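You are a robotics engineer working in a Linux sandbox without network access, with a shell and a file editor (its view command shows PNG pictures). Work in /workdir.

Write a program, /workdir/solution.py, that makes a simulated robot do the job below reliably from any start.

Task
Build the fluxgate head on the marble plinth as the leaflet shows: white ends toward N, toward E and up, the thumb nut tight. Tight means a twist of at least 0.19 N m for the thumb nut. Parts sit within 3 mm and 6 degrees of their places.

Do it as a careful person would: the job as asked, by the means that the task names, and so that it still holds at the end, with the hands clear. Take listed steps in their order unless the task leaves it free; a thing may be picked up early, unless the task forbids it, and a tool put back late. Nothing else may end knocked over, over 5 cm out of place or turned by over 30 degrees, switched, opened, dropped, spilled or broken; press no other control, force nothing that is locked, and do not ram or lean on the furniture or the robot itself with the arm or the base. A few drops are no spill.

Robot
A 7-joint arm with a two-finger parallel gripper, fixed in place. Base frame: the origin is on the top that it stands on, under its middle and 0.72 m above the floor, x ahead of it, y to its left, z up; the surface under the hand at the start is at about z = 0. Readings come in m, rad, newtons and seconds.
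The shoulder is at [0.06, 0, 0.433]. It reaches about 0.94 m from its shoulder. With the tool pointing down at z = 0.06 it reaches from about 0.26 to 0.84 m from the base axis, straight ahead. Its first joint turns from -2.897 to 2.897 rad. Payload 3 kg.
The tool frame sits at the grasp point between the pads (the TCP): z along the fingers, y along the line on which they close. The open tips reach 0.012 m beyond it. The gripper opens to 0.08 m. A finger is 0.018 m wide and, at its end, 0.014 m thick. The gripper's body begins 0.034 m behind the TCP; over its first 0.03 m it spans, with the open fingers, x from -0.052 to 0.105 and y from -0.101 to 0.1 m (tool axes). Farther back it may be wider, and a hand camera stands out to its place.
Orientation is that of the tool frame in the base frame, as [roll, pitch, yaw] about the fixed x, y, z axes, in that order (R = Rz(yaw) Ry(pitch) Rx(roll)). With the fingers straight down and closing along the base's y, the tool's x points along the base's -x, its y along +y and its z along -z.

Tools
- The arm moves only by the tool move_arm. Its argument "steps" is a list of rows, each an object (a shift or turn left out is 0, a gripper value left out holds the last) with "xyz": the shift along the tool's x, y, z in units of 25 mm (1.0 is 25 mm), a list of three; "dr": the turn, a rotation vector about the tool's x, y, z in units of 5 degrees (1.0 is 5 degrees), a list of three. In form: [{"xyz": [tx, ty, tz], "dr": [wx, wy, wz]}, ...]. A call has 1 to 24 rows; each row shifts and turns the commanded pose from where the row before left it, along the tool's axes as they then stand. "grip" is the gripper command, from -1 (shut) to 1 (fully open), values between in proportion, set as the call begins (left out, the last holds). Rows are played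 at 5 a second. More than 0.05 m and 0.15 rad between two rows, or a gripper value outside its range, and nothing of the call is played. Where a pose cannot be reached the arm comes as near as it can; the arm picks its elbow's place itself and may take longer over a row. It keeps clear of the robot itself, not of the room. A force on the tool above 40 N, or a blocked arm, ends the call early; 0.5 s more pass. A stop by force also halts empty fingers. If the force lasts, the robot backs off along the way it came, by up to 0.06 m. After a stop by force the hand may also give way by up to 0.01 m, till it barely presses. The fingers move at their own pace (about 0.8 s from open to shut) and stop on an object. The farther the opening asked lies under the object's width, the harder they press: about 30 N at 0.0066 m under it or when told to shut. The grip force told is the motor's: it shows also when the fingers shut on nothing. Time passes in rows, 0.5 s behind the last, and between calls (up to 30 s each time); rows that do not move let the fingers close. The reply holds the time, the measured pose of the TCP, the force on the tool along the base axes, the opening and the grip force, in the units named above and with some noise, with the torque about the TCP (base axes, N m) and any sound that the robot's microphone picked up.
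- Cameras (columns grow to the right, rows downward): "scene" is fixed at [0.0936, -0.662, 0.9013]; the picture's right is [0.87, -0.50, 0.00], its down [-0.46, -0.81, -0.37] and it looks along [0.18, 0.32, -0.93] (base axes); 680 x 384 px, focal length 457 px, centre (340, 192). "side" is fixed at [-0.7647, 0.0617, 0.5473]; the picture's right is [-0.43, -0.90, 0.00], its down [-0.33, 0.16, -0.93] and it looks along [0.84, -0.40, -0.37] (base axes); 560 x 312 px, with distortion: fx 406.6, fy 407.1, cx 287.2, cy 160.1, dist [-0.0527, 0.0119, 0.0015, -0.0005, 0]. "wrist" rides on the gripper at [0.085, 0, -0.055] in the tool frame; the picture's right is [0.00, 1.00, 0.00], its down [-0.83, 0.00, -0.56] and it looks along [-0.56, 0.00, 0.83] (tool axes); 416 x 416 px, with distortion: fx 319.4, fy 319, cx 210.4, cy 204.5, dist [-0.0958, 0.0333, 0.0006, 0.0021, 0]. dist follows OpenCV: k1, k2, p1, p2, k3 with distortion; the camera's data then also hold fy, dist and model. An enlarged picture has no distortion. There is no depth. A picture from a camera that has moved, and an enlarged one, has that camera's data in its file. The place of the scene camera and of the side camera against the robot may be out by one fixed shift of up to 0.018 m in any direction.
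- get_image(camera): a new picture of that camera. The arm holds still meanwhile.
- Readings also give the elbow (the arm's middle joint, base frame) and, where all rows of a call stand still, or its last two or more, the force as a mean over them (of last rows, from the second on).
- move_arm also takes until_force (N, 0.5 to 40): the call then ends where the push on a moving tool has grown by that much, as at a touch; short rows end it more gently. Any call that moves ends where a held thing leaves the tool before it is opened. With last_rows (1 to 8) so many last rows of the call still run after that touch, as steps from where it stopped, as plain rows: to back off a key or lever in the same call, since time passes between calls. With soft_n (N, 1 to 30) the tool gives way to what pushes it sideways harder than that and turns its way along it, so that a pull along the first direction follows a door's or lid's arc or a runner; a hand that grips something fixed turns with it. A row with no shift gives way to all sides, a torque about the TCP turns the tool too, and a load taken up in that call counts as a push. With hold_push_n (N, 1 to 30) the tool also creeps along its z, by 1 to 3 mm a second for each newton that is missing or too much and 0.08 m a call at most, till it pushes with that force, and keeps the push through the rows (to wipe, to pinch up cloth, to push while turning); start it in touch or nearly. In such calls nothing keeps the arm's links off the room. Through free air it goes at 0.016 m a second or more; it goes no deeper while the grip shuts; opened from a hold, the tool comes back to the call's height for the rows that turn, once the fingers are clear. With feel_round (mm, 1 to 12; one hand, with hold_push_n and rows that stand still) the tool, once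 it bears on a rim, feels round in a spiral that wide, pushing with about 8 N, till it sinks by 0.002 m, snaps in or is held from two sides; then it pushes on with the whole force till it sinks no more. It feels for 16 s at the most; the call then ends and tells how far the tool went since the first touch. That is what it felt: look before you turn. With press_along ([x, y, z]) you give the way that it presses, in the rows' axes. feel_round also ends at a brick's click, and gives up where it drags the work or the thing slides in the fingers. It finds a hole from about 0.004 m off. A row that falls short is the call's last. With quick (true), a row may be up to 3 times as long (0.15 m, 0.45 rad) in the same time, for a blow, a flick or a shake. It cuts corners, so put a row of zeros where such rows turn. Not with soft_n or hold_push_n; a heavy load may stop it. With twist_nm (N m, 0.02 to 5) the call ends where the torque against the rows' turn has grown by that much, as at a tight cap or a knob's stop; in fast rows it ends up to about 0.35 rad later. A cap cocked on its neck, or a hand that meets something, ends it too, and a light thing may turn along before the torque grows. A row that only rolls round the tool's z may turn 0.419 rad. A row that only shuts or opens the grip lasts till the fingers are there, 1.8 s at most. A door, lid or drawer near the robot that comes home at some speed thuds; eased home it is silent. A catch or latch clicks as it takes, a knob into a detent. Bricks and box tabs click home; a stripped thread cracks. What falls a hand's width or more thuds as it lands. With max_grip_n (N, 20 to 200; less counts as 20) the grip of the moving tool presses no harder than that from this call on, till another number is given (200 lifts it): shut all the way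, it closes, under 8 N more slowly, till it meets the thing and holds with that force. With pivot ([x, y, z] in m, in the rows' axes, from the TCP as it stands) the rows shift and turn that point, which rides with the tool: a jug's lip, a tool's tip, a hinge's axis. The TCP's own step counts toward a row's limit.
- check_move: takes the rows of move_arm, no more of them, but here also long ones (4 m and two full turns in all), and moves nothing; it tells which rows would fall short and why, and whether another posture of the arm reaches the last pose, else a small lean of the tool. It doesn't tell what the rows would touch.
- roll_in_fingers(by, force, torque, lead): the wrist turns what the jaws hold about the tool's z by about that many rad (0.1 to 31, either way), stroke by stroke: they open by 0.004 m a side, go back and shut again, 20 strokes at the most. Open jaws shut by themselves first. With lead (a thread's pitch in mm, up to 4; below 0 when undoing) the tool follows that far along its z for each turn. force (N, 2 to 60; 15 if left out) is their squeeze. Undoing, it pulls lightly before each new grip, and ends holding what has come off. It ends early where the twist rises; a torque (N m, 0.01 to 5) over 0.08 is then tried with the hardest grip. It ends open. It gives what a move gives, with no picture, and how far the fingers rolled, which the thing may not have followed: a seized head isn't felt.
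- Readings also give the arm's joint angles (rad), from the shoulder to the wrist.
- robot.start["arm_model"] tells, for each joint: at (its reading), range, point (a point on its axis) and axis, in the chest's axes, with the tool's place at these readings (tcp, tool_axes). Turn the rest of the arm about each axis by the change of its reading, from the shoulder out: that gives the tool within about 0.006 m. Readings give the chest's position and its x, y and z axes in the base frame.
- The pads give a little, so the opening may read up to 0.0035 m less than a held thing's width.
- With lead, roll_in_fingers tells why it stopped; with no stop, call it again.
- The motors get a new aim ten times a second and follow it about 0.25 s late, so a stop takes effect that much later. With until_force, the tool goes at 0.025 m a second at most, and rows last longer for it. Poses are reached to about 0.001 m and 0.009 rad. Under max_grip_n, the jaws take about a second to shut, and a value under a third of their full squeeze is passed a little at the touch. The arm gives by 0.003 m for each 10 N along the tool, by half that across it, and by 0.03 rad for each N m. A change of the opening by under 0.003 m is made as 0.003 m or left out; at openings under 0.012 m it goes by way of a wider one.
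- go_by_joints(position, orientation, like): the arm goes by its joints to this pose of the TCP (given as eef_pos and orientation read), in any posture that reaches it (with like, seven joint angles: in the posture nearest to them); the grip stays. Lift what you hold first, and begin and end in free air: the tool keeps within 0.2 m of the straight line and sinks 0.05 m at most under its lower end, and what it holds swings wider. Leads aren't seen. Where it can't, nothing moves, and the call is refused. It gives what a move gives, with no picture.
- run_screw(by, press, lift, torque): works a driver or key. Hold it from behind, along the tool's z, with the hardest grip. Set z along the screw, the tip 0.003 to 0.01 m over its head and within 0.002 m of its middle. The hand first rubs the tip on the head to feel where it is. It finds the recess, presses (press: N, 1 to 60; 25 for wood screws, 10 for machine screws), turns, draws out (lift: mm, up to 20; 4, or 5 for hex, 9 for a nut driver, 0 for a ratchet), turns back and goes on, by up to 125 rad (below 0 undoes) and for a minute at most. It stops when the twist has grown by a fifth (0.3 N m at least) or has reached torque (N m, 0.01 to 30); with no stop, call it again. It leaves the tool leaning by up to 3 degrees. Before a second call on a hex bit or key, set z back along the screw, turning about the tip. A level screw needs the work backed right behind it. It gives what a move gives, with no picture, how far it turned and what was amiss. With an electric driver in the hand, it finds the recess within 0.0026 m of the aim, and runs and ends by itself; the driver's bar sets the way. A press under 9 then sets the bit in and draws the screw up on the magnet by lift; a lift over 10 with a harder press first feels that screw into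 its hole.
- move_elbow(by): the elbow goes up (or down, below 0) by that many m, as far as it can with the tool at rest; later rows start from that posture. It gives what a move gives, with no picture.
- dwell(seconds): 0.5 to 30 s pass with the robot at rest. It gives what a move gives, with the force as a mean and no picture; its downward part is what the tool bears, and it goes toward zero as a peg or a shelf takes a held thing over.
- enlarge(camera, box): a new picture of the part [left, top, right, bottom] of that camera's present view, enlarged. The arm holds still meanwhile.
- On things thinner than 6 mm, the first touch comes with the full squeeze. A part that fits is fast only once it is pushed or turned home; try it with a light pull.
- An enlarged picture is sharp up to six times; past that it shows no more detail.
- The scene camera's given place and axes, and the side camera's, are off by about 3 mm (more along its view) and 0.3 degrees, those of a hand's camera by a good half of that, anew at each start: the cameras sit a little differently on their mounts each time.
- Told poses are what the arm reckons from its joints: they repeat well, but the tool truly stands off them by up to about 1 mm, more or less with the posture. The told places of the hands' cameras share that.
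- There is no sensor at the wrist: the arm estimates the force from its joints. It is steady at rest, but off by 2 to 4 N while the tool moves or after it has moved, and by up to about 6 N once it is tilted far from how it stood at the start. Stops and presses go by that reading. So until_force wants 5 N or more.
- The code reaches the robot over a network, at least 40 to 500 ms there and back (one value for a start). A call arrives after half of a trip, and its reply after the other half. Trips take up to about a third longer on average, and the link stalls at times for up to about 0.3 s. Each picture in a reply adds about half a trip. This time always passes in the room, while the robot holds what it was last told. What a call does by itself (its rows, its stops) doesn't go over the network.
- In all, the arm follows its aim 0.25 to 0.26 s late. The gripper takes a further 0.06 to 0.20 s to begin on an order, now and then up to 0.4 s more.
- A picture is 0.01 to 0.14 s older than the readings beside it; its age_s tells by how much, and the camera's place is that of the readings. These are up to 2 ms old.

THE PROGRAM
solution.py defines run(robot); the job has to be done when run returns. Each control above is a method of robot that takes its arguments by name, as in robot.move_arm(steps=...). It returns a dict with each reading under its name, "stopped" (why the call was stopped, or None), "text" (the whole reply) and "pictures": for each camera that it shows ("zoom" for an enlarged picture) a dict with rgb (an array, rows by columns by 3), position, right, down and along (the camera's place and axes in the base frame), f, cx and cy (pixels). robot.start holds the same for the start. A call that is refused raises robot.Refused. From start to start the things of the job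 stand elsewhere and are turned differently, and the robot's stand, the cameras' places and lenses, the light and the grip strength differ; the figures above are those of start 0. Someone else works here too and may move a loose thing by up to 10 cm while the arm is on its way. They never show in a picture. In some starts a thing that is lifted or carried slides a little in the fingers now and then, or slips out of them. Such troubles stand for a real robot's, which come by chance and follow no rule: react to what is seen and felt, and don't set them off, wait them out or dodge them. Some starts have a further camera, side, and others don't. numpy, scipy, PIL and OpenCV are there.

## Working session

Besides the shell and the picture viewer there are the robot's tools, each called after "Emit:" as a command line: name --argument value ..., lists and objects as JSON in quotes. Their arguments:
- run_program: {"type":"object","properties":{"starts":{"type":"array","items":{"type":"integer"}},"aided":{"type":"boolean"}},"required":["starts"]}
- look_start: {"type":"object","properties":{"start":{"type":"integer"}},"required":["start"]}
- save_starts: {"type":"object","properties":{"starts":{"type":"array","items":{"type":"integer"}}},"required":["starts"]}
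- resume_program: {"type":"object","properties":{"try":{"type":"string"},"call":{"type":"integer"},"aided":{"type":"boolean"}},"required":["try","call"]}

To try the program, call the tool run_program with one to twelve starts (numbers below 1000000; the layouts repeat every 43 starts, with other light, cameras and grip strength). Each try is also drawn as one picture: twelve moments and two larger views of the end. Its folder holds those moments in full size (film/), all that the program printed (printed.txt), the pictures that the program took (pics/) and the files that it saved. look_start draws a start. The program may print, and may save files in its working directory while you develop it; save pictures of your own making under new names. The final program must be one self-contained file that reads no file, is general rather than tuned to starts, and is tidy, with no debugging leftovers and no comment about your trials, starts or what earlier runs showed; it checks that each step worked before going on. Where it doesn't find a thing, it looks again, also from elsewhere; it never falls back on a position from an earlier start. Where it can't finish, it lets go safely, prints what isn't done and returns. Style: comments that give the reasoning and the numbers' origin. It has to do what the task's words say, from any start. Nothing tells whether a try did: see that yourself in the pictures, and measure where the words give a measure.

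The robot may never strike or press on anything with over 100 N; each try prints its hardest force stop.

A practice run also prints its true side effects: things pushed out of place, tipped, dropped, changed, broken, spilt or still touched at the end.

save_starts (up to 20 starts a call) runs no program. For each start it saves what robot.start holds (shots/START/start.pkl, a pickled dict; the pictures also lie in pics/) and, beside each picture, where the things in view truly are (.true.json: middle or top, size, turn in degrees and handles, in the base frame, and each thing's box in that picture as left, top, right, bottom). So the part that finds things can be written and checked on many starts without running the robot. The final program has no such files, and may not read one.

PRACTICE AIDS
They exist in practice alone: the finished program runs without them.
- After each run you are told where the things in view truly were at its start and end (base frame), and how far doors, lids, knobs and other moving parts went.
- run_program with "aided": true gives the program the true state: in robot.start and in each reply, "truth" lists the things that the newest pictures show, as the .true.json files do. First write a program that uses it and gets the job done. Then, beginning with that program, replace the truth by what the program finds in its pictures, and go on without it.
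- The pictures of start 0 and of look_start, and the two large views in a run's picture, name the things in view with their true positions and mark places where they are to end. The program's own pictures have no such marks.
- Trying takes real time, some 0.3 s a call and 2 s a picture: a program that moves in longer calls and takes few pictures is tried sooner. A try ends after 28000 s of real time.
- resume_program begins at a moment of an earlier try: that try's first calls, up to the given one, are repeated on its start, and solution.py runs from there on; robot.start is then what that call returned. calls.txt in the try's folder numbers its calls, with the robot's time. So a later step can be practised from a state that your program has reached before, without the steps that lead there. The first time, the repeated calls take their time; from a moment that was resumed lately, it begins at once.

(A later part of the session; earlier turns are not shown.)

```bash
cd /workdir && ls && wc -l src/*.py && cat build.sh && cat dev/resume.py | head -50
```

```text
build.sh
dev
pics
runs
sheet.py
shots
solution.py
src
start0
  383 src/a_shapes.py
  248 src/b_vision.py
  146 src/c_arm.py
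  320 src/d_plan.py
  609 src/e_job.py
 1706 total
#!/bin/sh
# build.sh [dev files...]: concatenates the sources into solution.py
cd /workdir && cat src/*.py "$@" > solution.py && python -c "import solution"

import base64, zlib
_data = _pickle.loads(zlib.decompress(base64.b64decode(b'eJzs13uUXFW9IOB+5g1yGXEFQWgYwvTNJKEfIXQQOX0Jl4I0yVUYLyjGtrq7uqsyna5OVzVJuCYEuSEECyaaA8jrDgEymFxE5Q1mpXgtQV4KKPIQhRAhAUmCIjggZk5Vdcc8SBNnufzD9X2LlT77nL1/+7f3PmdTe3HVpXdUlxUtDGtzY+sa645tmnrsl1M9mWy8u7vmM5/5TE1bd38iLDytju71ZYuXwzPZdG9voiOcmavKJuZnwzPnlpeVZY+tqZtUNyqR6GztTWeOrTmrbtLRdQ0NE2om1k2qb2xqmhA9bpzSNGXWqHRfKtGTjWdT6Z6oWuOk+smFZ3UTagqXs0a1p6OH7dnWznRfe6IYp27gefTPrFGd2dZsum9u/4c86upL9bbOS3Vkk8Vcjpk6dVRnqqcr0TcYK8pk1Ox0qidbE+/p6k6UsmycPLmYZEN9ffHvlMnR34ZJkxsbS7lPqS+Eb2o6ulRsapg1KtHdlp5X6v+Y0u26yccUah1z9NFToxEkE5lsTTQLqYExRs/r6krRi7lObmzYXi0+v5jHWfU7jWXCwODqd70xeHfWrDBXng1jZQNywwdmPpwV1saCl/avXlt+fU8sf9+DDY+ccePSWPDzy4/Inn7J7xK50TvMf7Fy88hD7vrcG0sO3R5r+51Ebp+dVqNYfXut3S4SuZHbV+cjq+6wWmEsuK2Q24zZuTE7Llh0/+4rCq7Mjdlx2UpDfKZq7Irs2tmx/KMVY06558tHx/Ibzt+/5/KLPxtrrjz74dumnrlfLP/gVateOf3dH8eC30TDOeSu02L5h1p+eOOWa25J5KqLi1gKdWtjUSz/7f3aZjz11ppYsLHu8w3xrx6cyO2782KW6n9yyvo3Dp42MbZ4cFjBC7dd13j1vvloWH9e1ULdYvWte5yFnSZpt3qJD5/DwXqJRG5Eb6o9298X9VX6RtsTPaXPdcT2hHOf6Omf07tgUmt7ui8xaU5/dzYV7+uLLwhzY1r7EtHyZrJ9/e3ZcEWYqy7WDHPDezpKVVaELWVLwmnlbeHS8LSwtqW8pXJJmDwyV92RXdCbKDSp6GwKl11YelqZKz8unDlz5vRtkeI/LWXZsG3ZtLGvPPStH1y2fFOQSX7jza8Gj+cXfaqp68TUliCMHueq+1JdyWyYHJesLfSWHL9jXw1R6853N8RXPvN6sPG5m9770pyXg8GJKLau6kjP6xmi8ciLDm3f/MWXgotr39xnXd2m/Mdvjr18zsefyZe6jnene7qGaH34Jf1zD9rn4fw7l7+4YumSp4I7nyz7ZcXIzaXW5Z1hrHnhytILWtE+Pyr1N5c+xor2BVEpOfBpVse7Eq2Z6G1edd6wI1486qBcZV9X2+69zlhcPuPbFS2VS8PkUbmK/vodJ/arHzaxJ5S9PboMAAAAAAAAAAAAAAAAAAAAAAAAAAAAAAAAAAAAAAAAAAAAAAAAAAAAAAAAAAAAAAAAAAAAAAAAAAAAAAAAAAAAAAAAAAAAAAAAAAAAAAAAAAAAAAAAAAAAAAAAAAAAAAAAAAAAAAAAAAAAAAAAAAAAAAAAAAAAAAAAAAAAAAAAAAAAAAAAAAAAAAAAAAAAAAAAAAAAAAAAAAAAAAAAAAAAAAAAAAAAAAAAAAAAAAAAAAAAAAAAAAAAAAAAAAAAAAAAAAAAAAAAAAAAAAAAAAAAAAAAAAAAAAAAAAAAAAAAAAAAAAAAAAAAAAAAAAAAAAAAAAAAAAAAAAAAAAAAAAAAAAAAAAAAAAAAAAAAAAAAAAAAAAAAAAAAAAAAAAAAAAAAAAAAAAAAAAAAAAAAAAAAAAAAAAAAAAAAAAAAAAAAAAAAAAAAAAAAAAAAAAAAAAAAAAAAAAAAAAAAAAAAAAAAAAAAAAAAAAAAAAAAAAAAAAAAAAAAAAAAAAAAAAAAAAAAAAAAAAAAAAAAAAAAAAAAAAAAAAAAAAAAAAAAAAAAAAAAAAAAAAAAAAAAAAAAAAAAAAAAAAAAAAAAAAAAAAAAAAAAAAAAAAAAAAAAAAAAAAAAAAAAAAAAAAAAAAAAAAAAAAAAAAAAAAAAAAAAAAAAAAAAAAAAAAAAAAAAAAAAAAAAAAAAAAAAAAAAAAAAAA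AAAAAAAAAAAAAAAAAAAAAAAAAAAAAAAAAAAAAAAAAAAAAAAAAAAAAAAAAAAAAAAAAAAAAAAAAAAAAAAAAAAAAAAAAAAAAAAAAAAAAAAAAAAAAAAAAAAAAAAAAAAAAAAAAAAAAAAAAAAAAAAAAAAAAAAAAAAAAAAAAAAAAAAAAAAAAAAAAAAAAAAAAAAAAAAAAAAAAAAAAAAAAAAAAAAAAAAAAAAAAAAAAAAAAAAAAAAAAAAAAAAAAAAAAAAAAAAAAAAAAAAAAAAAAAAAAAAAAAAAAAAAAAAAAAAAAAAAAAAAAAAAAAAADgr+XSJ8pLF2E2bOvPVc/rS2Wy4cKwNjeiN51JZVPpnjA5LlnbUrYkTI5fGp4W1raUt1RGhYZl08buO/GWa7bc+HzQvvmLJxy/8b588tbXM7cf8EJQCJar7kt1JbNDtP7j6reemtH2laCUwNYg3vD5uvGrG0utqzrS84bqev2mS28ZM/f14JuPnntyfuGs/FE915evrV4/0HW8O93TNUTrwdoTpx38xvop0/MD0fKF1slTY82ZdzoLchXt88NY8+xTH4s8HpUWRKXU8mK+uYrOQimztVSq6ihM3O49Vpd6rH1269vTv3DBXfnvv1zoauXAYKcFB+Smv141OR4MLkgp/znpjkR3mBvWF+9IxaOL6nhXojUTxoKrVr1y+rtPPJf87G49zbi28F9L5dIwecayE8p+M/xv+yIBAAAAAAAAAAAAAAAAAAAAAAAAAAAAAAAAAAAAAAAAAAAAAAAAAAAAAAAAAAAAAAAAAAAAAAAAAAAAAAAAAAAAAAAAAAAAAAAAAAAAAAAAAAAAAAAAAAAAAAAAAAAAAAAAAAAAAAAAAAAAAAAAAAAAAAAAAAAAAAAAAAAAAAAAAAAAAAAAAAAAAAAAAAAAAAAAAAAAAAAAAAAAAAAAAAAAAAAAAAAAAAAAAAAAAAAAAAAAAAAAAAAAAAAAAAAAAAAAAAAAAAAAAAAAAAAAAAAAAAAAAAAAAAAAAAAAAAAAAAAAAAAAAAAAAAAAAAAAAAAAAAAAAAAAAAAAAAAAAAAAAAAAAAAAAAAAAAAAAAAAAAAAAAAAAAAAAAAAAAAAAAAAAAAAAAAAAAAAAAAAAAAAAAAAAAAAAAAAAAAAAAAAAAAAAAAAAAAAAAAAAAAAAAAAAAAAAAAAAAAAAAAAAAAAAAAAAAAAAAAAAAAAAAAAAAAAAAAAAAAAAAAAAAAAAAAAAAAAAAAAAAAAAAAAAAAAAAAAAAAAAAAAAAAAAAAAAAAAAAAAAAAAAAAAAAAAAAAAAAAAAAAAAAAAAAAAAAAAAAAAAAAAAAAAAAAAAAAAAAAAAAAAAAAAAAAAAAAAAAAAAAAAAAAAAAAAAAAAAAAAAAAAAAAAAH/XLn28vHQRZsO2/lxVJtWRCBeGtbkRvelMKptK94TJccnalrIlYXL80vC0sLalvKUyKjQsmzb2pq+/kCxLvxv86NfBDb9atzG/YNOR9SNueikoxMpV96W6ktkhWv/DQ/fcdfGwV4O1ly3/2DlTXgsGUyq2rupIzxuq65V/qH/15nGPBW93/+vCm+94JF85f/QRtYs250tdx7vTPV1DtF5eP2/iYYe+mt908qRth32wIfj93c9f9EHi6WLr5Kmx5gWpKyJX5ira54ex5rm/ayyISguiUkflQKmzUFowt1SzqiOV+bDBVpd6rD3i8m3LF72/Jp89KXxnWOuFwXuLZq/Nrjgz+OPqt56a0dac32nw1XPSHYnuMDesL96RikcX1fGuRGsmjAWrzht2xItHHZT87G49zWgqn1FX0VK5NEyeseyExduG/+3fJQAAAAAAAAAAAAAAAAAAAAAAAAAAAAAAAAAAAAAAAAAAAAAAAAAAAAAAAAAAAAAAAAAAAAAAAAAAAAAAAAAAAAAAAAAAAAAAAAAAAAAAAAAAAAAAAAAAAAAAAAAAAAAAAAAAAAAAAAAAAAAAAAAAAAAAAAAAAAAAAAAAAAAAAAAAAAAAAAAAAAAAAAAAAAAAAAAAAAAAAAAAAAAAAAAAAAAAAAAAAAAAAAAAAAAAAAAAAAAAAAAAAAAAAAAAAAAAAAAAAAAAAAAAAAAAAAAAAAAAAAAAAAAAAAAAAAAAAAAAAAAAAAAAAAAAAAAAAAAAAAAAAAAAAAAAAAAAAAAAAAAAAAAAAAAAAAAAAAAAAAAAAAAAAAAAAAAAAAAAAAAAAAAAAAAAAAAAAAAAAAAAAAAAAAAAAAAAAAAAAAAAAAAAAAAAAAAAAAAAAAAAAAAAAAAAAAAAAAAAAAAAAAAAAAAAAAAAAAAAAAAAAAAAAAAAAAAAAAAAAAAAAAAAAAAAAAAAAAAAAAAAAAAAAAAAAAAAAAAAAAAAAAAAAAAAAAAAAAAAAAAAAA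AAAAAAAAAAAAAAAAAAAAAAAAAAAAAAAAAAAAAAAAAAAAAAAAAAAAAAAAAAAAAAAAAAAAAAAAAAAAAAAAAAAAAAAAAAAAAAAAAAAAAAAAAAAAAAAOAvdumX9i9dhNmwrb8/NzLeN6d1Troj0R0uDGtzFfFsOCusjQXPjPzppWPHXxHLP/pfZjd/7J4LY/kNC3/6T0f/j7NjzZXzG87OPtkeyz94w6Ifb7ozHwt+c/rjL/ZU3RvLPzTlyAn3ZCYlctV98Z6uRCFUIdq9w17d//zlJzwXax64SBTu5t9flTj3jiuWxIKBi8Se6wb3PLH5Y8fd+utY84iWr5278tofD1E3v75n2poFP7g5qvunzxx8X9lrpbr7TPrmvxy+sDLWXHbNN+/804jvJqIse9OpnuxglsHNd33ujSWH3BUbnKvtF4m9eJxvXz2+7vMN8Vj+sq3DLr7rnodiwdM/vHHLNbdMLLW+deq9b7z53omx/Lf3a5vx1FtrYsFP13Tc/4djbi89fv7Kn0447j/ejOXz5//b9P869b5YcP+0P33pG0/O3KvHL+1fvbb8+p5Y/r5H7j1//55vxYLrYv/ctGXyz6NBVsXnpzKDY9wt91iwdcdB/OyKgitjweZDD5s4r375LmP80fS3tz574k9i+VuOXHzNKZ87PxZsOeVzX1u9YkwpjSd/mfrOCQ88ErU+++Hbpp65Xyy4d5+D5vZfcnjp8caz7v3klPVvRFlueDfxwUUvRO/UjoN46Pj/nHLOx74RxZxfedIvZnXEgtNLU5rYKfPBu7H8YOaJ3LBMd6ojURzlspJErjLb3hvuMjsPNjxyxo1LY/nv9b/zwWHbovd0ZDad7m6Nz09sn6HBqLHg86d+q3XYO+Eub8Hg3WDrLvl8ZJbR1zastzveHvVV+NSqs/G27kSYHJesbSlbEibHLw1PC2tbyluqWqouCJNH5So6m8JlF5buViYbZ86cOX1bpPhPS1n0+S6btrgUe2uwdx//X79eYRfJVWey8Z6Ov4eRDO9OxDu7E9k9juW9KNMrXj9j25PJLcG4rpen1p/zcPDrNQdOO/KktccfdP2KaYmXNgaP1W0o3M8fMLxUr+Y7B/9ov81PHJ/71MHV//cfnwm+e9VbnQuf/e66nz5xy63lF/5k3a9++adoHrYEZT98/8An24OPyHgg0+hNirau5JCJvvzot4MD5mwOxh9Ztnjfp58OZjzzb/P/4/Zn1t2/+XtTF92zPrh/3w/Oje7nO3++pljv6Q+OGnba7Q8d/9op42J/PPg7+W9teXjU96Y9d3zD0qbVX/nt99Y9kP6glOghFfed9E/j8nuV6JiuvkSipyaT6Mmk+/6/0v33pot6Fw6R7nXttXf+foh0R09cfPvZN31/7+Z1dFt3f2Jvsj3lveF/+k56c3Bt+I/ZTzzwdHD4DXe33PndJ9c9cO510zcfuCG4es24wv38g6+NKNY74+6KTz/9iR8fX/XqkgkXvbUyf97tvzjw0//7Z8fPuHnmp9etun/d//pZKdtNjb/u/kTs/+xdttVt3en2/zlknoP1d43w8+5Ljj37so3BrnEHr772356+YNP9P9xDHn/hdzW6vTs+p7cmk+2L9w6Z7TeHrbhv4fKf5A/Inxx7cePm7a/Y/pd8f/SBq34TDNwPBusNPj81+5X1L76z+xpvK9oSnLPpyPoRN+X2blar+hKZobeAPaX529pfnPPCtXtOc8KVo9+b33/LHtP8iyZ1ZDbZP6etpqd/6FwH2+wa5dxrJz/2ykkb9vgCJOffsXXU6vxf5wUY1Zfo2Juv6r8PfPsDe0F+cA946ca3Vxb2gMFv/4HSXrB9D+g+5FenvxvtAXUD3/7AXrB9Dzh5zdb9b7thzV6u/7x4d3c4u7y8rCz6X3YmEc8mOgo/D3YaxS4b284bR/TTck66v2fohbly2z2/KOT2yYNOeenwzQ3BdUsrLnrh1gnBf07/7Yjl980MJrfv/8AnP2jIP/rstanNUb2OK/e98eof9AZTXlx74gWbT80/fPsducbchPwPf/LE1d/5QW/++humZwr1Grouf7tpbMfebc/DMkMnuiVKdPDtvPGwmufX3HjBcdetXz7hrFOyx5W9eWHF5vUX5X+RXrLfP19/xdrtb/Er6/5wdf8X1pa9f/Jt55+yKH/Bp39/0JP796/dcMuYL37h4UuO2/4GfXyf8XNP7NzLRelORx/lsuIJZfdkK5cUUx1787OtZ//LIRuCE7/e/dr7q1fmX5nyyXvPqvlRMUR/7sC6xrpjm6Ye25HqqOlJZ2vao5iJY4uBo19kycrCz7LhmWy6tzda8Jm5qmxifjY8c270HmSPrambVDcqkehs7U1njq05q27S0XUNDRNqJtZNqm9sapoQPW6c0jRl1q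h0XyrRk41nU+meqFrjpPrJhWd1E2oKl7NGtaejh+3Z1s50X3uiGKdu4Hn0z6xRndnWbLpvbv+HPOrqS/W2zkt1ZJPFXI6ZOnVUZyo6ZPUNxooyGTW7cKCpic5e3YlSlo2TJxeTbKivL/6dMjn62zBpcmNjKfcp9YXwTU1Hl4pNDbNGJbrb0vNK/R9Tul03+ZhCrWOOPnpqNIJktDvWRLOQGhhj9LyurhS9mOvkxobt1Qq/rKMqZ9XvNJYJA4Or3/XG4N1Zs8LkiO0/pnPDB+Z9Dz/ng59ffkT29Et+l8iN3mH2i5WbRx5SOLUd+ucf5oN3Erl9dlqL8MOPR4MX0VFh+9p8ZNUd1io6KNxWyG3G7NyYHZcrun936ayVG7Pjog2cvqvGrsiunR2dvivGnHLPl4+OTkrRse7yiz8bnb4Hjlb5B69a9crp7/44On0Xj6WnRafvluKBM9p8iktYCnVrY9EO586NhXPJVw9O5PbdeSlL9QsntIOnTYwtHhxW8MJt1zVevW8+Gtaf13T7mXnrHmdh5+PQrvUSH3EaTeRG9Kbas/19g6elTHuiJ1G8HLE94Q/fB/bqvDH2lYe+9YPLlm8KMslvvPnV4PH8ok81dZ2Y2jLwu6ov1ZXcwz4z+9xoP4gCdL67Ib7ymdeDjc/d9N6X5ry8fRcr7VYd6Xl7yG+w/ciLDm3f/MWXgotr39xnXd2m/Mdvjr18zsefyZcSiHene7qGDnD4Jf1zD9rn4fw7l7+4YumSp4I7nyz7ZcXIzcUAyVNjzQtXlt6vivb5Yay5v7n0LVW0L4hKyYEvqzrelWjNRC/jqvOGHfHiUQflKvu62nbvdsbi8hnfrmipXFqc3f76HWb3zA+Z3RPK3h5dBgAAAAAAAAAAAAAAAAAAAAAAAAAAAAAAAAAAAAAAAAAAAAAAAAAAAAAAAAAAAAAAAAAAAAAAAAAAAAAAAAAAAAAAAAAAAAAAAAAAAAAAAAAAAAAAAAAAAAAAAAAAAAAAAAAAAAAAAAAAAAAAAAAAAAAAAAAAAAAAAAAAAAAAAAAAAAAAAAAAAAAAAAAAAAAAAAAAAAAAAAAAAAAAAAAAAAAAAAAAAAAAAAAAAAAAAAAAAAAAAAAAAAAAAAAAAAAAAAAAAAAAAAAAAAAAAAAAAAAAAAAAAAAAAAAAAAAAAAAAAAAAAAAAAAAAAAAAAAAAAAAAAAAAAAAAAAAAAAAAAAAAAAAAAAAAAAAAAAAAAAAAAAAAAAAAAAAAAAAAAAAAAAAAAAAAAAAAAAAAAAAAAAAAAAAAAAAAAAAAAAAAAAAAAAAAAAAAAAAAAAAAAAAAAAAAAAAAAAAAAAAAAAAAAAAAAAAAAAAAAAAAAAAAAAAAAAAAAAAAAAAAAAAAAAAAAAAAAAAAAAAAAAAAAAAAAAAAAAAAAAAAAAAAAAAAAAAAAAAAAAAAAAAAAAAAAAAAAAAAAAAAAAAAAAAAAAAAAAAAAAAAAAAAAAAAAAAAAAAAAAAAAAAAAAAAAAAAAAAAAAAAAAAAAAAAAAAAAAAAAAAAAAAAAAAAAAAAAAAAAAAAAAAAAAAAAAAAAAAAAAAAAAAAAAAAAAAAAAAAAAAAAAAAAAAAAAAAAAAAAAAAAAAAAAAAAAAAAAAAAAAAAAAAAAAAAAAAAAAAAAAAAAAAAAAAAAAAAAAAAAAAAAAAAAAAAAAAAAAAAAAAAAAAAAAAAAAAAAAAAAAAAAAAAAAAAAAAAAAAAAAAAAAAAAAAAAAAAAAAAAAAAAAAAAAAAAAAAAAAAAAAAAAAAAAAAAAAAAAAAAAAAAAAAAAAAAAAAAAAAAAAAAAAAAAAAAAAAAAAAAAAAAAAAAAAAAAAAAAAAAAAAAAAAAAAAAAAAAAAAAAAAAAAAAAA8Ndy6SvlpYswG7b156rn9aUy2XBhWJsb0ZvOpLKpdE+YHJesbSlbEibHLw1PC2tbylsql4Szz40aLps2dt+Jt1yz5cbng/bNXzzh+I335ZO3vp65/YAXgkK8XHVfqiuZHTrAH1e/9dSMtq8EpTS2BvGGz9eNX91YClDVkZ73EQms33TpLWPmvh5889FzT84vnJU/quf68rXV6wcSiHene7qGDjDYYOK0g99YP2V6fiBgvhAgeWqsOfNOZ0Guon1+GGuefepjkcej0oKolFpezDpX0VkoZbaWSlUdhUncvdPq7Z3WPrv17elfuOCu/PdfLvS2cmDU04IDctNfr5ocDwbXpzSKOemORHeYG9YX70jFo4vqeFeiNRPGgqtWvXL6u088N/uqKOpu/c24tvBfS+XScPZ1hV5PKPvN8L/t2wUAAAAAAAAAAAAAAAAAAAAAAAAAAAAAAAAAAAAAAAAAAAAAAAAAAAAAAAAAAAAAAAAAAAAAAAAAAAAAAAAAAA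AAAAAAAAAAAAAAAAAAAAAAAAAAAAAAAAAAAAAAAAAAAAAAAAAAAAAAAAAAAAAAAAAAAAAAAAAAAAAAAAAAAAAAAAAAAAAAAAAAAAAAAAAAAAAAAAAAAAAAAAAAAAAAAAAAAAAAAAAAAAAAAAAAAAAAAAAAAAAAAAAAAAAAAAAAAAAAAAAAAAAAAAAAAAAAAAAAAAAAAAAAAAAAAAAAAAAAAAAAAAAAAAAAAAAAAAAAAAAAAAAAAAAAAAAAAAAAAAAAAAAAAAAAAAAAAAAAAAAAAAAAAAAAAAAAAAAAAAAAAAAAAAAAAAAAAAAAAAAAAAAAAAAAAAAAAAAAAAAAAAAAAAAAAAAAAAAAAAAAAAAAAAAAAAAAAAAAAAAAAAAAAAAAAAAAAAAAAAAAAAAAAAAAAAAAAAAAAAAAAAAAAAAAAAAAAAAAAAAAAAAAAAAAAAAAAAAAAAAAAAAAAAAAAAAAAAAAAAAAAAAAAAAAAAAAAAAAAAAAAAAAAAAAAAAAAAAAAAAAAAAAAAAAAAAAAAAAAAAAAAAAAAAAAAAAAAAAAAAAAAAAAAAAAAAAAAAAAAAAAAAAAAAA/F27dH156SLMhm39uapMqiMRLgxrcyN605lUNpXuCZPjkrUtZUvC5Pil4WlhbUt5S+WScPa5Ubtl08be9PUXkmXpd4Mf/Tq44VfrNuYXbDqyfsRNLwWFcLnqvlRXMjt0gH946J67Lh72arD2suUfO2fKa8FgYsUAVR3peR+RwMo/1L9687jHgre7/3XhzXc8kq+cP/qI2kWb86UE4t3pnq6hAyyvnzfxsENfzW86edK2wz7YEPz+7ucv+iDxdDFA8tRY84LUFZErcxXt88NY89zfNRZEpQVRqaNyoNRZKC2YW6pZ1ZHKfNioq7d3WnvE5duWL3p/TT57UvjOsNYLg/cWzV6bXXFm8MfVbz01o605v9MsVM9JdyS6w9ywvnhHKh5dVMe7Eq2ZMBasOm/YES8eddDsq6Kou/U3o6l8Rl1FS+XScPZ1hV5PWLxt+N/+BQMAAAAAAAAAAAAAAAAAAAAAAAAAAAAAAAAAAAAAAAAAAAAAAAAAAAAAAAAAAAAAAAAAAAAAAAAAAAAAAAAAAAAAAAAAAAAAAAAAAAAAAAAAAAAAAAAAAAAAAAAAAAAAAAAAAAAAAAAAAAAAAAAAAAAAAAAAAAAAAAAAAAAAAAAAAPh/7dd5fFXlnT/wQAiyqDhMbbE6NVqxkQJC2B3lIFSuGqEqtVqV0iwXbtKQxORGlg5LaxGw96cI17pMdVS0CFbcUCwyHMC1tW7FqogLIgoUQWwt1bow5+YmUVAgnZev+eP3er9fvvAs3/ucz/Occ56cBwAAAAAAAAAAAAAAAAAAAAAAAAAAAAAAAAAAAAAAAAAAAAAAAAAAAAAAAAAAAAAAAAAAAAAAAAAAAAAAAAAAAAAAAAAAAAAAAAAAAAAAAAAAAAAAAAAAAAAAAAAAAAAAAAAAAAAAAAAAAAAAAAAAAAAAAAAAAAAAAAAAAAAAAAAAAAAAAAAAAAAAAAAAAAAAAAAAAAAAAAAAAAAAAAAAAAAAAAAAAAAAAAAAAAAAAAAAAAAAAAAAAAAAAAAAAAAAAAAAAAAAAAAAAAAAAAAAAAAAAAAAAAAAAAAAAAAAAAAAAAAAAAAAAAAAAAAAAAAAAAAAAAAAAAAAAAAAAAAAAAAAAAAAAAAAAAAAAAAAAAAAAAAAAAAAAAAAAAAAAAAAAAAAAAAAAAAAAAAAAAAAAAAAAAAAAAAAAAAAAAAAAAAAAAAAAAAAAAAAAAAAAAAAAAAAAAAAAAAAAAAAAAAAAAAAAAAAAAAAAAAAAAAAAAAAAAAAAAAAAAAAAPinXbXwX7Ib6WS6pL4+1b64dvyY8dVl8cr0lHRBqnVxMj06XRALnm//3FVdul0bC5/414ohnZbNioUbpzx3cr/vXRwbkjux8OLks6Wx8OFbpj69ZWkYC94e9eQrVW1WxsLH+h/bfVldz3gqr7a4alw801SmtZVt3+p8yZyha2NDGjfimaPhh7fGp91/7YxY0LgR33ttsOyp7Z1OvPfN2JB2RT+bdtONT++jNtxQNWzRpAcXR7WfnHTEqpxN2dqDes797tFTcmNDcq6fu/STdnfGo5Q11eVVyaaUweIHzto64xsPxJrGqnkj3oLTYenCbr3OKSyOhb/c0fb/PbDssViw5tEF71x/T4/sr+8dtHLrtn98JxbedkjJiD++uygWPLeobPX7A+7Lnn7puue6n3jDtlgYXvKT0785aFUsWD3skwuvfHZki06v75y3vNX8qli46vcrL+lcdU0suDl2ysB3+r4QdbJN8cTyuqY+fi57LNjx2U786dqM62LB9iOP6jGh95w9+vi709/b8eJ3nomF9x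w7/frTzrokFrxz2lk/WzjvwGyMZ18tv2PoQ7+Pfn3x40sGnXdILFh50OEX1V9+dPb05gtWfr3/hq1Ryo1/j3982bromfpsJx4bfHv/yZ2ujNqcmDv85dFlsWBUdkjjuyVvOhoLm5LHU23rKsvL4g29nJ0VT+UmS2vSe4zOw4W/P3fBzFh4V/3Oj4/aFT2n7ZPV1ZVjiifGm0eoqdVYcM4Z14xpuzO9x1PQdDTYsUee/aasr0+8Fb1jic2Jram8umRxVVk60TVRUJQzI53oNjN9drqgqFVRm6I2l6YTx6dajx2Ynj0rezQ30WfkyJGn74o0/FOUE727s4dNzza8I2jZm//l12WmkNQBlfHisZXx5N76UjGwdU5OFPbaP5+769nEO0HXca8P6j358eDNRYcNO3b48sGHz583LL5+c/CHXhszx8NDD8jW5d9xxO8O2f7U4NS/HZH3wXHPB3f+57tjp7x454rnnrrn3laznlnx2qufREPxTpDz6IeHPVsa7Cd0Y9i2NZXRC5/YX9bXn7gtOHT89qDbsTnTD16zJhjx/E8m3nDf8ytWb79r0NRlG4LVB388LToejn1hUUPdmo+Pb3v2fY8N3nRa19hHR9wRXvPO4x3uGrZ2cOHMgQt/9Je7VjxU/XE26zdarxp+ctewRVkPHFcbj1fl18Wr6qpr/7eJfz7wspop+0h8c2nB0r/tI3HHHtPvu/g3d7dsdDuWVNbHWxj4yZdueLpb+fZg3dmd77h+y5rg4A9GHdL+4KnBew8NCi79+sbgmCXXTt22eU140hVnPv/9qO7RZekrdm2bFM7ecc1hr665KXxyzIzj7j3zZ+ENPz9tUPqqqiD/+9+acX0U+Hcr1yVf2/brlgXOK6msLv3x/qI2/WTPRl6ovPyEi3+5Odiz6aatn31rzaVbVj+6lyj/5GvWsbSyeHxNfl2ytrhmf4Hntp23asqcZ8JDw1Njr2ze3vy4db787o6H3fp20Hg8aKprOn9G8kcbXtn5+Zu9q8E7weQtx/Zu95tUy8a2TW28br+TQuuvPZKaXb7kxD2H5Jb7p5XdOertxv0d4e51OTlPr/jeofNuX/HlDG37ZKJ+fEl+Vf1+4+6t+Wk39v3DG8M37vVJSEy8f0eHheGXE7dDbbyshS/Ztxtng8bZIWyaFdYveO+mzKzQNBs8lJ0dmmeFym+8Nurv0azQq3E2aJwdmmeFUxft6LzklkUtehAqTmqVk1MRRIHqKwZHm9Ffyd26sMc8t/skEq8YFv1kP728bteylzOpvn74aeuP3l4Y3Dyz9WXr7u0e3H76X9rNWTUy6Fva+aGvf1wYPvHijeXbo7qy6w5e8KsHa4L+ryz/zqXbzwgfv+/+VJ9U9/DRZ5761R0P1oTzbzm9LlNXOO7q9wZ2KWvRbF1x+t5zJt6JQja9QwuOyn9p0YJLT7x5w5zuF5yWPDFn26zW2zdcFr5cPeOQU+Zfu7ypLueNFe//qv4Hy3M+PHXJJadNDS/9978d/mzn+uUb7znw/B88fvmnb8xXDup20XfGtuxWnBWFnFVx9hdGzZ3RELTLiz+tG57e+edg8f0l09aetCoY+dfLRyWPWdrQQH3qm7369DphUK8TfnjUUdE9Kk727FYZH5vMTybi+ZkvqRMqq6OXPvORk5tZTRxQl6yuqYmXpUem2iTjE5Pp82qjaydPyO/Vs1eHeHzsmJrquhPyL+jVs1/vgf275/eIDvfr0697dLpP4aDeoztU15bHq5LFyfLqqqisR5+evfsWZs72imozO1FJaXVUUJocM7a6tjTe0Favxoron9EdxibHJKtrL6r/glPjastrxkwoL0smGvIMGDSow9jyaNFS29RWJmRFZoGQH61lKuPZpH0LBzUE7V3Yt+H//foO7J5f2LPvwMJs/kF9Ms0P6D8wu9t3wOgO8cqS6gkNP+7dq3+f7PHCfoMa6vr1i7qQiGbK/Ggoyps6+tmkffv0aSrJfKZGpy/ovVtHujf2rPeeB5qOjh6dTrRr/jJNHdA48I3fxg1fs8Nj4e1l5x/xm3a9Y8GfOn1QGztlUDzV8TPD31C8sv3Rz7z5o5Nnf/qVu7J9/sP/eesb34unDtrtRqS/eK3RtBF9dzffmP2WfuZGRV/dS5KjLv/riIrUgZ+9V59+o6cO/Owdy3ZxXXJ5xdQPotVGuKJhWRILX589oOjRBTuipey6TI+GxsKlT6396sxvt47WKPMy1f9oXqZFi8SG+5dt6sFogTLnl8tj4XUzZs575eqdUX3B31ZfceFx8dTBu9/Ghvrpn+tWsO7+U26K1mhRtz69p80L0B17ljePwu5riz3r4vtZ2sVT7WrKS5P10Z/khlV+Xl1pvCresNmuOfAXTwktWol0ubLT5P63D14Q/OLj+N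83Fv8pLHxrcdeNl2xv/MqqLR+X+KK/rVH7FUsb5vAuyWOu3jVn6prgJ19ZHHt98qefLNlPibLqCXvJ1/T77IW3hVvr7jv0wyf+GI7Kmz/3hFbPhtkAxZXVVeP23cDqSxec+/vCZ4LOXwkeffm+JcH284cO3rx2e0MDiTNiQ5JrGxbGqdalE9OxIfVDsk9b69JJ0V6i8dnLKx4XH1MXPaRLixpW/qnc2nEln7/siOmtRtzWuih3ZsPo1vf+zOie9wWjOzTnvY45AAAAAAAAAAAAAAAAAAAAAAAAAAAAAAAAAAAAAAAAAAAAAAAAAAAAAAAAAAAAAAAAAAAAAAAAAAAAAAAAAAAAAAAAAAAAAAAAAAAAAAAAAAAAAAAAAAAAAAAAAAAAAAAAAAAAAAAAAAAAAAAAAAAAAAAAAAAAAAAAAAAAAAAAAAAAAAAAAAAAAAAAAAAAAAAAAAAAAAAAAAAAAAAAAAAAAAAAAAAAAAAAAAAAAAAAAAAAAAAAAAAAAAAAAAAAAAAAAAAAAAAAAAAAAAAAAAAAAAAAAAAAAAAAAAAAAAAAAAAAAAAAAAAAAAAAAAAAAAAAAAAAAAAAAAAAAAAAAAAAAAAAAAAAAAAAAAAAAAAAAAAAAAAAAAAAAAAAAAAAAAAAAAAAAAAAAAAAAAAAAAAAAAAAAAAAAAAAAAAAAAAAAAAAAAAAAAAAAAAAAAAAAAAAAAAAAAAAAAAAAAAAAAAAAAAAAAAAAAAAAAAAAAAAAAAAAAAAAAAAAAAAAAAAAAAAAAAAAAAAAAAAAAAAAAAAAAAAAAAAAAAAAAAAAAAAAAAAAAAAAAAAAAAAAAAAAAAAAAAAAAAAAAAAAAAAAAAAAAAAAAAAAAAAAAAAAAAAAAAAAAAAAAAAAAAAAAAAAAAAAAAAAAAAAAAAAAAAAAAAAAAAAAAAAAAAAAAAAAAAAAAAAAAAAAAAAAAAAAAAAAAAAAAAAAAAAAAAAAAAAAAAAAAAAAAAAAAAAAAAAAAAAAAAAAAAAAAAAAAAAAAAAAAAAAAAAAAAAAAAAAAAAAAAAAAAAAAAAAAAAAAAAAAAAAAAAAAAAAAAAAAAAAAAAAAAAAAAAAAAAAAAAAAAAAAAAAAAAAAAAAAAAAAAAAAAAAAAAAAAAAAAAAAAAAAAAAAAAAAAAAAAAAAAAAAAAAAAAAAAAAAAAAAAAAAAAAAAAAAAAAAAAAAAAAAAAAAAAAAAAAAAAAAAAAAAAAAAAAAAAAAAAAAAAAAAAAAAAAAAAAAAAAAAAAAAX5ar3miV3Ugn0yX1qbwJteV1yfSUdEGqXU11XXmyvLoqneiaKCjKmZFOdJuZPjtdUNSqKHdGumJp65yc2cO6dDymYGrqt+uCwZPOu63fk7eHFx1+0Poec14MMu2l8mrLxyWS+25g7hPTTg2njAiyMXYE6Z1tx1xzxjlhQwNtyqon7CfAGb/uMLxr/Z8bf58zfcN5X1v6bM6GxgDFldVV4/bdQNMPegw7YuuG/ueHjQ02BEicERtSt3NsRqp16cR0bEjFGX+IPBntTYr2yuc0XDTVemxmr25Hdq9NWWYQP3/RvOaLFry4473Tf3DpA+Hdr2+56p4DbwqKC8/p1W3hsODQ1Ol/btO3uKk3OdlejK8ui1emU21ri8vKi6ONvOJx8TF16VgQ/se2KxO1d1WsiVr93PVG3Jj5ryh3ZrripcxVh+a8fcD/2YMFAAAAAAAAAAAAAAAAAAAAAAAAAAAAAAAAAAAAAAAAAAAAAAAAAAAAAAAAAAAAAAAAAAAAAAAAAAAAAAAAAAAAAAAAAAAAAAAAAAAAAAAAAAAAAAAAAAAAAAAAAAAAAAAAAAAAAAAAAAAAAAAAAAAAAAAAAAAAAAAAAAAAAAAAAAAAAAAAAAAAAAAAAAAAAAAAAAAAAAAAAAAAAAAAAAAAAAAAAAAAAAAAAAAAAAAAAAAAAAAAAAAAAAAAAAAAAAAAAAAAAAAAAAAAAAAAAAAAAAAAAAAAAAAAAAAAAAAAAAAAAAAAAAAAAAAAAAAAAAAAAAAAAAAAAAAAAAAAAAAAAAAAAAAAAAAAAAAAAAAAAAAAAAAAAAAAAAAAAAAAAAAAAAAAAAAAAAAAAAAAAAAAAAAAAAAAAAAAAAAAAAAAAAAAAAAAAAAAAAAAAAAAAAAAAAAAAAAAAAAAAAAAAAAAAAAAAAAAAAAAAAAAAAAAAAAAAAAAAAAAAAAAAAAAAAAAAAAAAAAAAAAAAAAAAAAAAAAAAAAAAAAAAAAAAAAAAAAAAAAAAAAAAAAAAAAAAAAAAAAAAAAAAAAAAAAAAAAAAAAAAAAAAAAAAAAAAAAAAAAAAAAAAAAAAAAAAAAAAAAAAAAAAAAAAAAAAAAAAAAAAAAAAAAAAPz/76oNrbIb6W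S6pD7Vpq68LJ6eki5ItaupritPlldXpRNdEwVFOTPSiW4z02enC4paFeXOSFcsbZ2TM3tYl97tfnPE+WWbgkGnxGo/6LQ1/Me2rSsHffPVINNcKq+2fFwiue8GFt9fMm3tSVuCYzdecsOTi94ImoI1NNCmrHrCfgJcPafT5P63PxUsjr0++SuL14Rlo18enjtxW5gNUFxZXTVu3w1sOTbThw3hlZl2Bm8KCif0OOrI915saCBxRmzIpPJrI9elWpdOTMeGXPTXPhnR3qRoryy3cW9sZm/SRdnKNmXldV/U67zmixYcc/WuOVM/XBQmh6d3th0zK/jH1IrlyXnnBR8tfPePI0qGhLuNQt746rJ4ZTrVtra4rLw42sgrHhcfU5eOBQ/e+saovz+1tmJN1OrnrjdiYKsRvVoX5c5MV7yUuerQ6bsO+L9/wAAAAAAAAAAAAAAAAAAAAAAAAAAAAAAAAAAAAAAAAAAAAAAAAAAAAAAAAAAAAAAAAAAAAAAAAAAAAAAAAAAAAAAAAAAAAAAAAAAAAAAAAAAAAAAAAAAAAAAAAAAAAAAAAAAAAAAAAAAAAAAAAAAAAAAAAAAAAAAAAAAAAAAAAAAAAAAAAAAAAAAAAAAAAAAAAAAAAAAAAAAAAAAAAAAAAAAAAAAAAAAAAAAAAAAAAAAAAAAAAAAAAAAAAAAAAAAAAAAAAAAAAAAAAAAAAAAAAAAAAAAAAAAAAAAAAAAAAAAAAAAAAAAAAAAAAAAAAAAAAAAAAAAAAAAAAAAAAAAAAAAAAAAAAAAAAAAAAAAAAAAAAAAAAAAAAAAAAAAAAAAAAAAAAAAAAAAAAAAAAAAAAAAAAAAAAAAAAAAAAAAAAAAAAAAAAAAAAAAAAAAAAAAAAAAAAAAAAAAAAAAAAAAAAAAAAAAAAAAAAAAAAAAAAAAAAAAAAAAAAAAAAAAAAAAAAAAAAAAAAAAAAAAAAAAAAAAAAAAAAAAAAAAAAAAAAAAAAAAAAAAAAAAAAAAAAAAAAAAAAAAAAAAAAAAAAAAAAAAAAAAAAAAAAAAAAAAAAAAAAAAAAAAAAAAAAAAAAAAAAAAAAAAAAAAAAAAAAAAAAAAAAAAAAAAAAAAAAIB/2lUDDsxupJPpkvr6VPvi2vFjxleXxSvTU9IFqdbFyfTodEEsWDe97/hHnh8UC8NNXW4bf9FfY+HrM/rcfUCyPDYkd92cP99QtTUWLn2kzU+rc8pjweZ0TdnbW+bHwgV/OfHxV7s9FE/l1RZXjYtnmsq0trLtW50vmTN0bWxI40Y8czT88Nb4tPuvnRELGjfie68Nlj21vdOJ974ZG9Ku6GfTbrrx6X3Uhhuqhi2a9ODiqPaTk45YlbMpW3tQz7nfPXpKbmxIzvVzl37S7s54lLKmurwq2ZQyWPzAWVtnfOOBWNNYNW/EW3L6mg2Hxb+95qFYOOeJ4354w+HtY8FznfOWt5pflT39YKdvPXj82+fGwuu2lx55Wfvc6PSNc3qsP+jw7Ol18165eue3fxwLF560dlrJ/YujHv/4zLv+8pN7W3R6/XWt67sO7xgLbz938O39Jx8SC6uP6jGh9xWPRJ1sUzyxvK6pj5/LHgt2fKYT4UsL53Vc/+qaWLDta+dF/em+ex/D5Zty71y6JWp+0YyZmUSx4J2VW7f9Y9gn2Rj/fdSunqduXhAd/W1qasExHWPBXQ1dvCh7+q1+wX9suzIRC29ccdC2gtSmWLgp8wAlXs6evu07z/zrwm69ol/v/Dhq6LRY0CfaPaewOHvtr/ffsPWIYT2aj8bCpuTxVNu6yvKyeEMvZ2fFU7nJ0pr0XkZn2dz5eaOO7RJPtU9WV1eOKZ4Ybx6hplZjwbDG6wSNV86mbD7aXNfSlPX1ibeidyyxObE1lVeXLK4qSye6JgqKcmakE91mps9OFxS1KmpT1ObSdOL4VOuxA9OzZ2WP5ib6jBw58vRdkYZ/inKid3f2sOnZhncELXvzv/y6zBSSOqAyXjy2Mp7cW18qanJzcqKwL5YUPnLkE1uCgasOyp+wY0OQrnjqpluuvmXFq7/Y/vAF97wavNuv4Xg4+l+ydTu++t4pz69/fHD5sMd/d/zYieH0y9M9l762evDP10156IpWq1bc8sPMULwT5Bx5Zcno407ZT+jGsG1rKqMXPrG/rPVbbj5+aWxTeFHhrTWXv/dmuOi4608Lyx4bfMCt713Xv8cfg6O+ekvmePDIL37VUDe3bukvBk1+Y3DF4q+tmd1vTXjbrMUl9w3444ruhx5zyW97bhi8ZPYHDVmn9/7vTRO3DAhblPXAcbXxeFV+Xbyqrrr2f5u4am63igH7SHzYil35M/eRuOTxna/1+K+7Wza6HUsri8fX5Ncla4tr9hf4+9cMmNDjwHXB2Bd69J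qUs615SP42fHjX4NrXmo4HTXVN51v1/GRLp/XP7GUIdwSTtxzbu91vUi0L3KY2XrffB/e25954+I1l64Khm/Pyjnjh7eYrj3//lEU/Xf1a0/Ggqa7pfHHv+IglC/aedN8J90jaPpmoH1+SX1W/37gfPVv/1tvdFyzf8zJPHDp40tHBmsb9HeHudTk5n1zw0ZojV676cuJ2LKmsj7fw0X1+dvuyad/fFP5w2pQ+f9r4ZnjvvB+0uvvwUcF/z3/i3eHBU8GjF/3b7Ks3vhk8ecclW86P6j769z/sqlg9PZybH89fM3JN+NFpXQqXV0wOFuwsGFreoz4sfHfk+Q9Ej25F9eJnvrvs1y17EvJKKqtLf7y/qHsbi9bTP97Vd8aLwZ5NN23VFJ370aNrX/xyxrZDbbyshUPbNBs0zg5B06zw8sHDBmRmhabZoHF2aJ4VXnhh5u8zs0LTbLAwOzs0zwrVO14dd/Rli1o0tBUntcrJqZgQBaqvGBxtRn8ld+vCHvPc7o9OvGJY9JP99HJj6udzMqmGL544fdtXTw4vbPXVcb2eHhje+v7ZF35j1ohwxaiq1UceeXIwb3r/Je9HdWWlMxec0jMe/FfHM2MHXzgqmHre+yf84oGBwQ3pc664s2c8THx0wAuZulN79Fz962vObNFsXXH63nMm3vnMozOrw/Pj19dOXz55/XWbL2w38cSc6p9/8+gJPwq3n1x/4/PH/fjEprq/dTp7eknfS0+8sWRMhzPn1weJHnPuuPhr0fljh97xwvyZn77et/Rt227duS0LeVYUclbF2V8YNXdGQ9AuKw7+VZ+bl7wW/PC4Jw55bNkz4fU3f/O3H818OMiuF3r+D+mukAw=')))
_ji2 = Job.__init__; _install = Job.install
def _resumed(self, robot):
    now = robot.start; d = min(_data.values(), key=lambda d: norm(d['at'] - now['eef_pos']))
    robot.start = d['start']; _ji2(self, robot); self.arm.note({'stopped': None, **now})
    self.places.update(d['places']); self.eye.mount = d['mount']; self.scene_mount = d['smount']; self.seated[:] = d['seated']
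    self.put_plinth(self.places['plinth']); name = list(PARTS)[len(self.seated)]
    if d['lost']: self.falls[name] = self.arm.pose[:3, 3] * (1, 1, 0) + .03 * UP; self.places.pop(name, None)
Job.__init__ = _resumed; Job.survey = lambda self: None
Job.install = lambda self, name: name in self.seated or _install(self, name)
```

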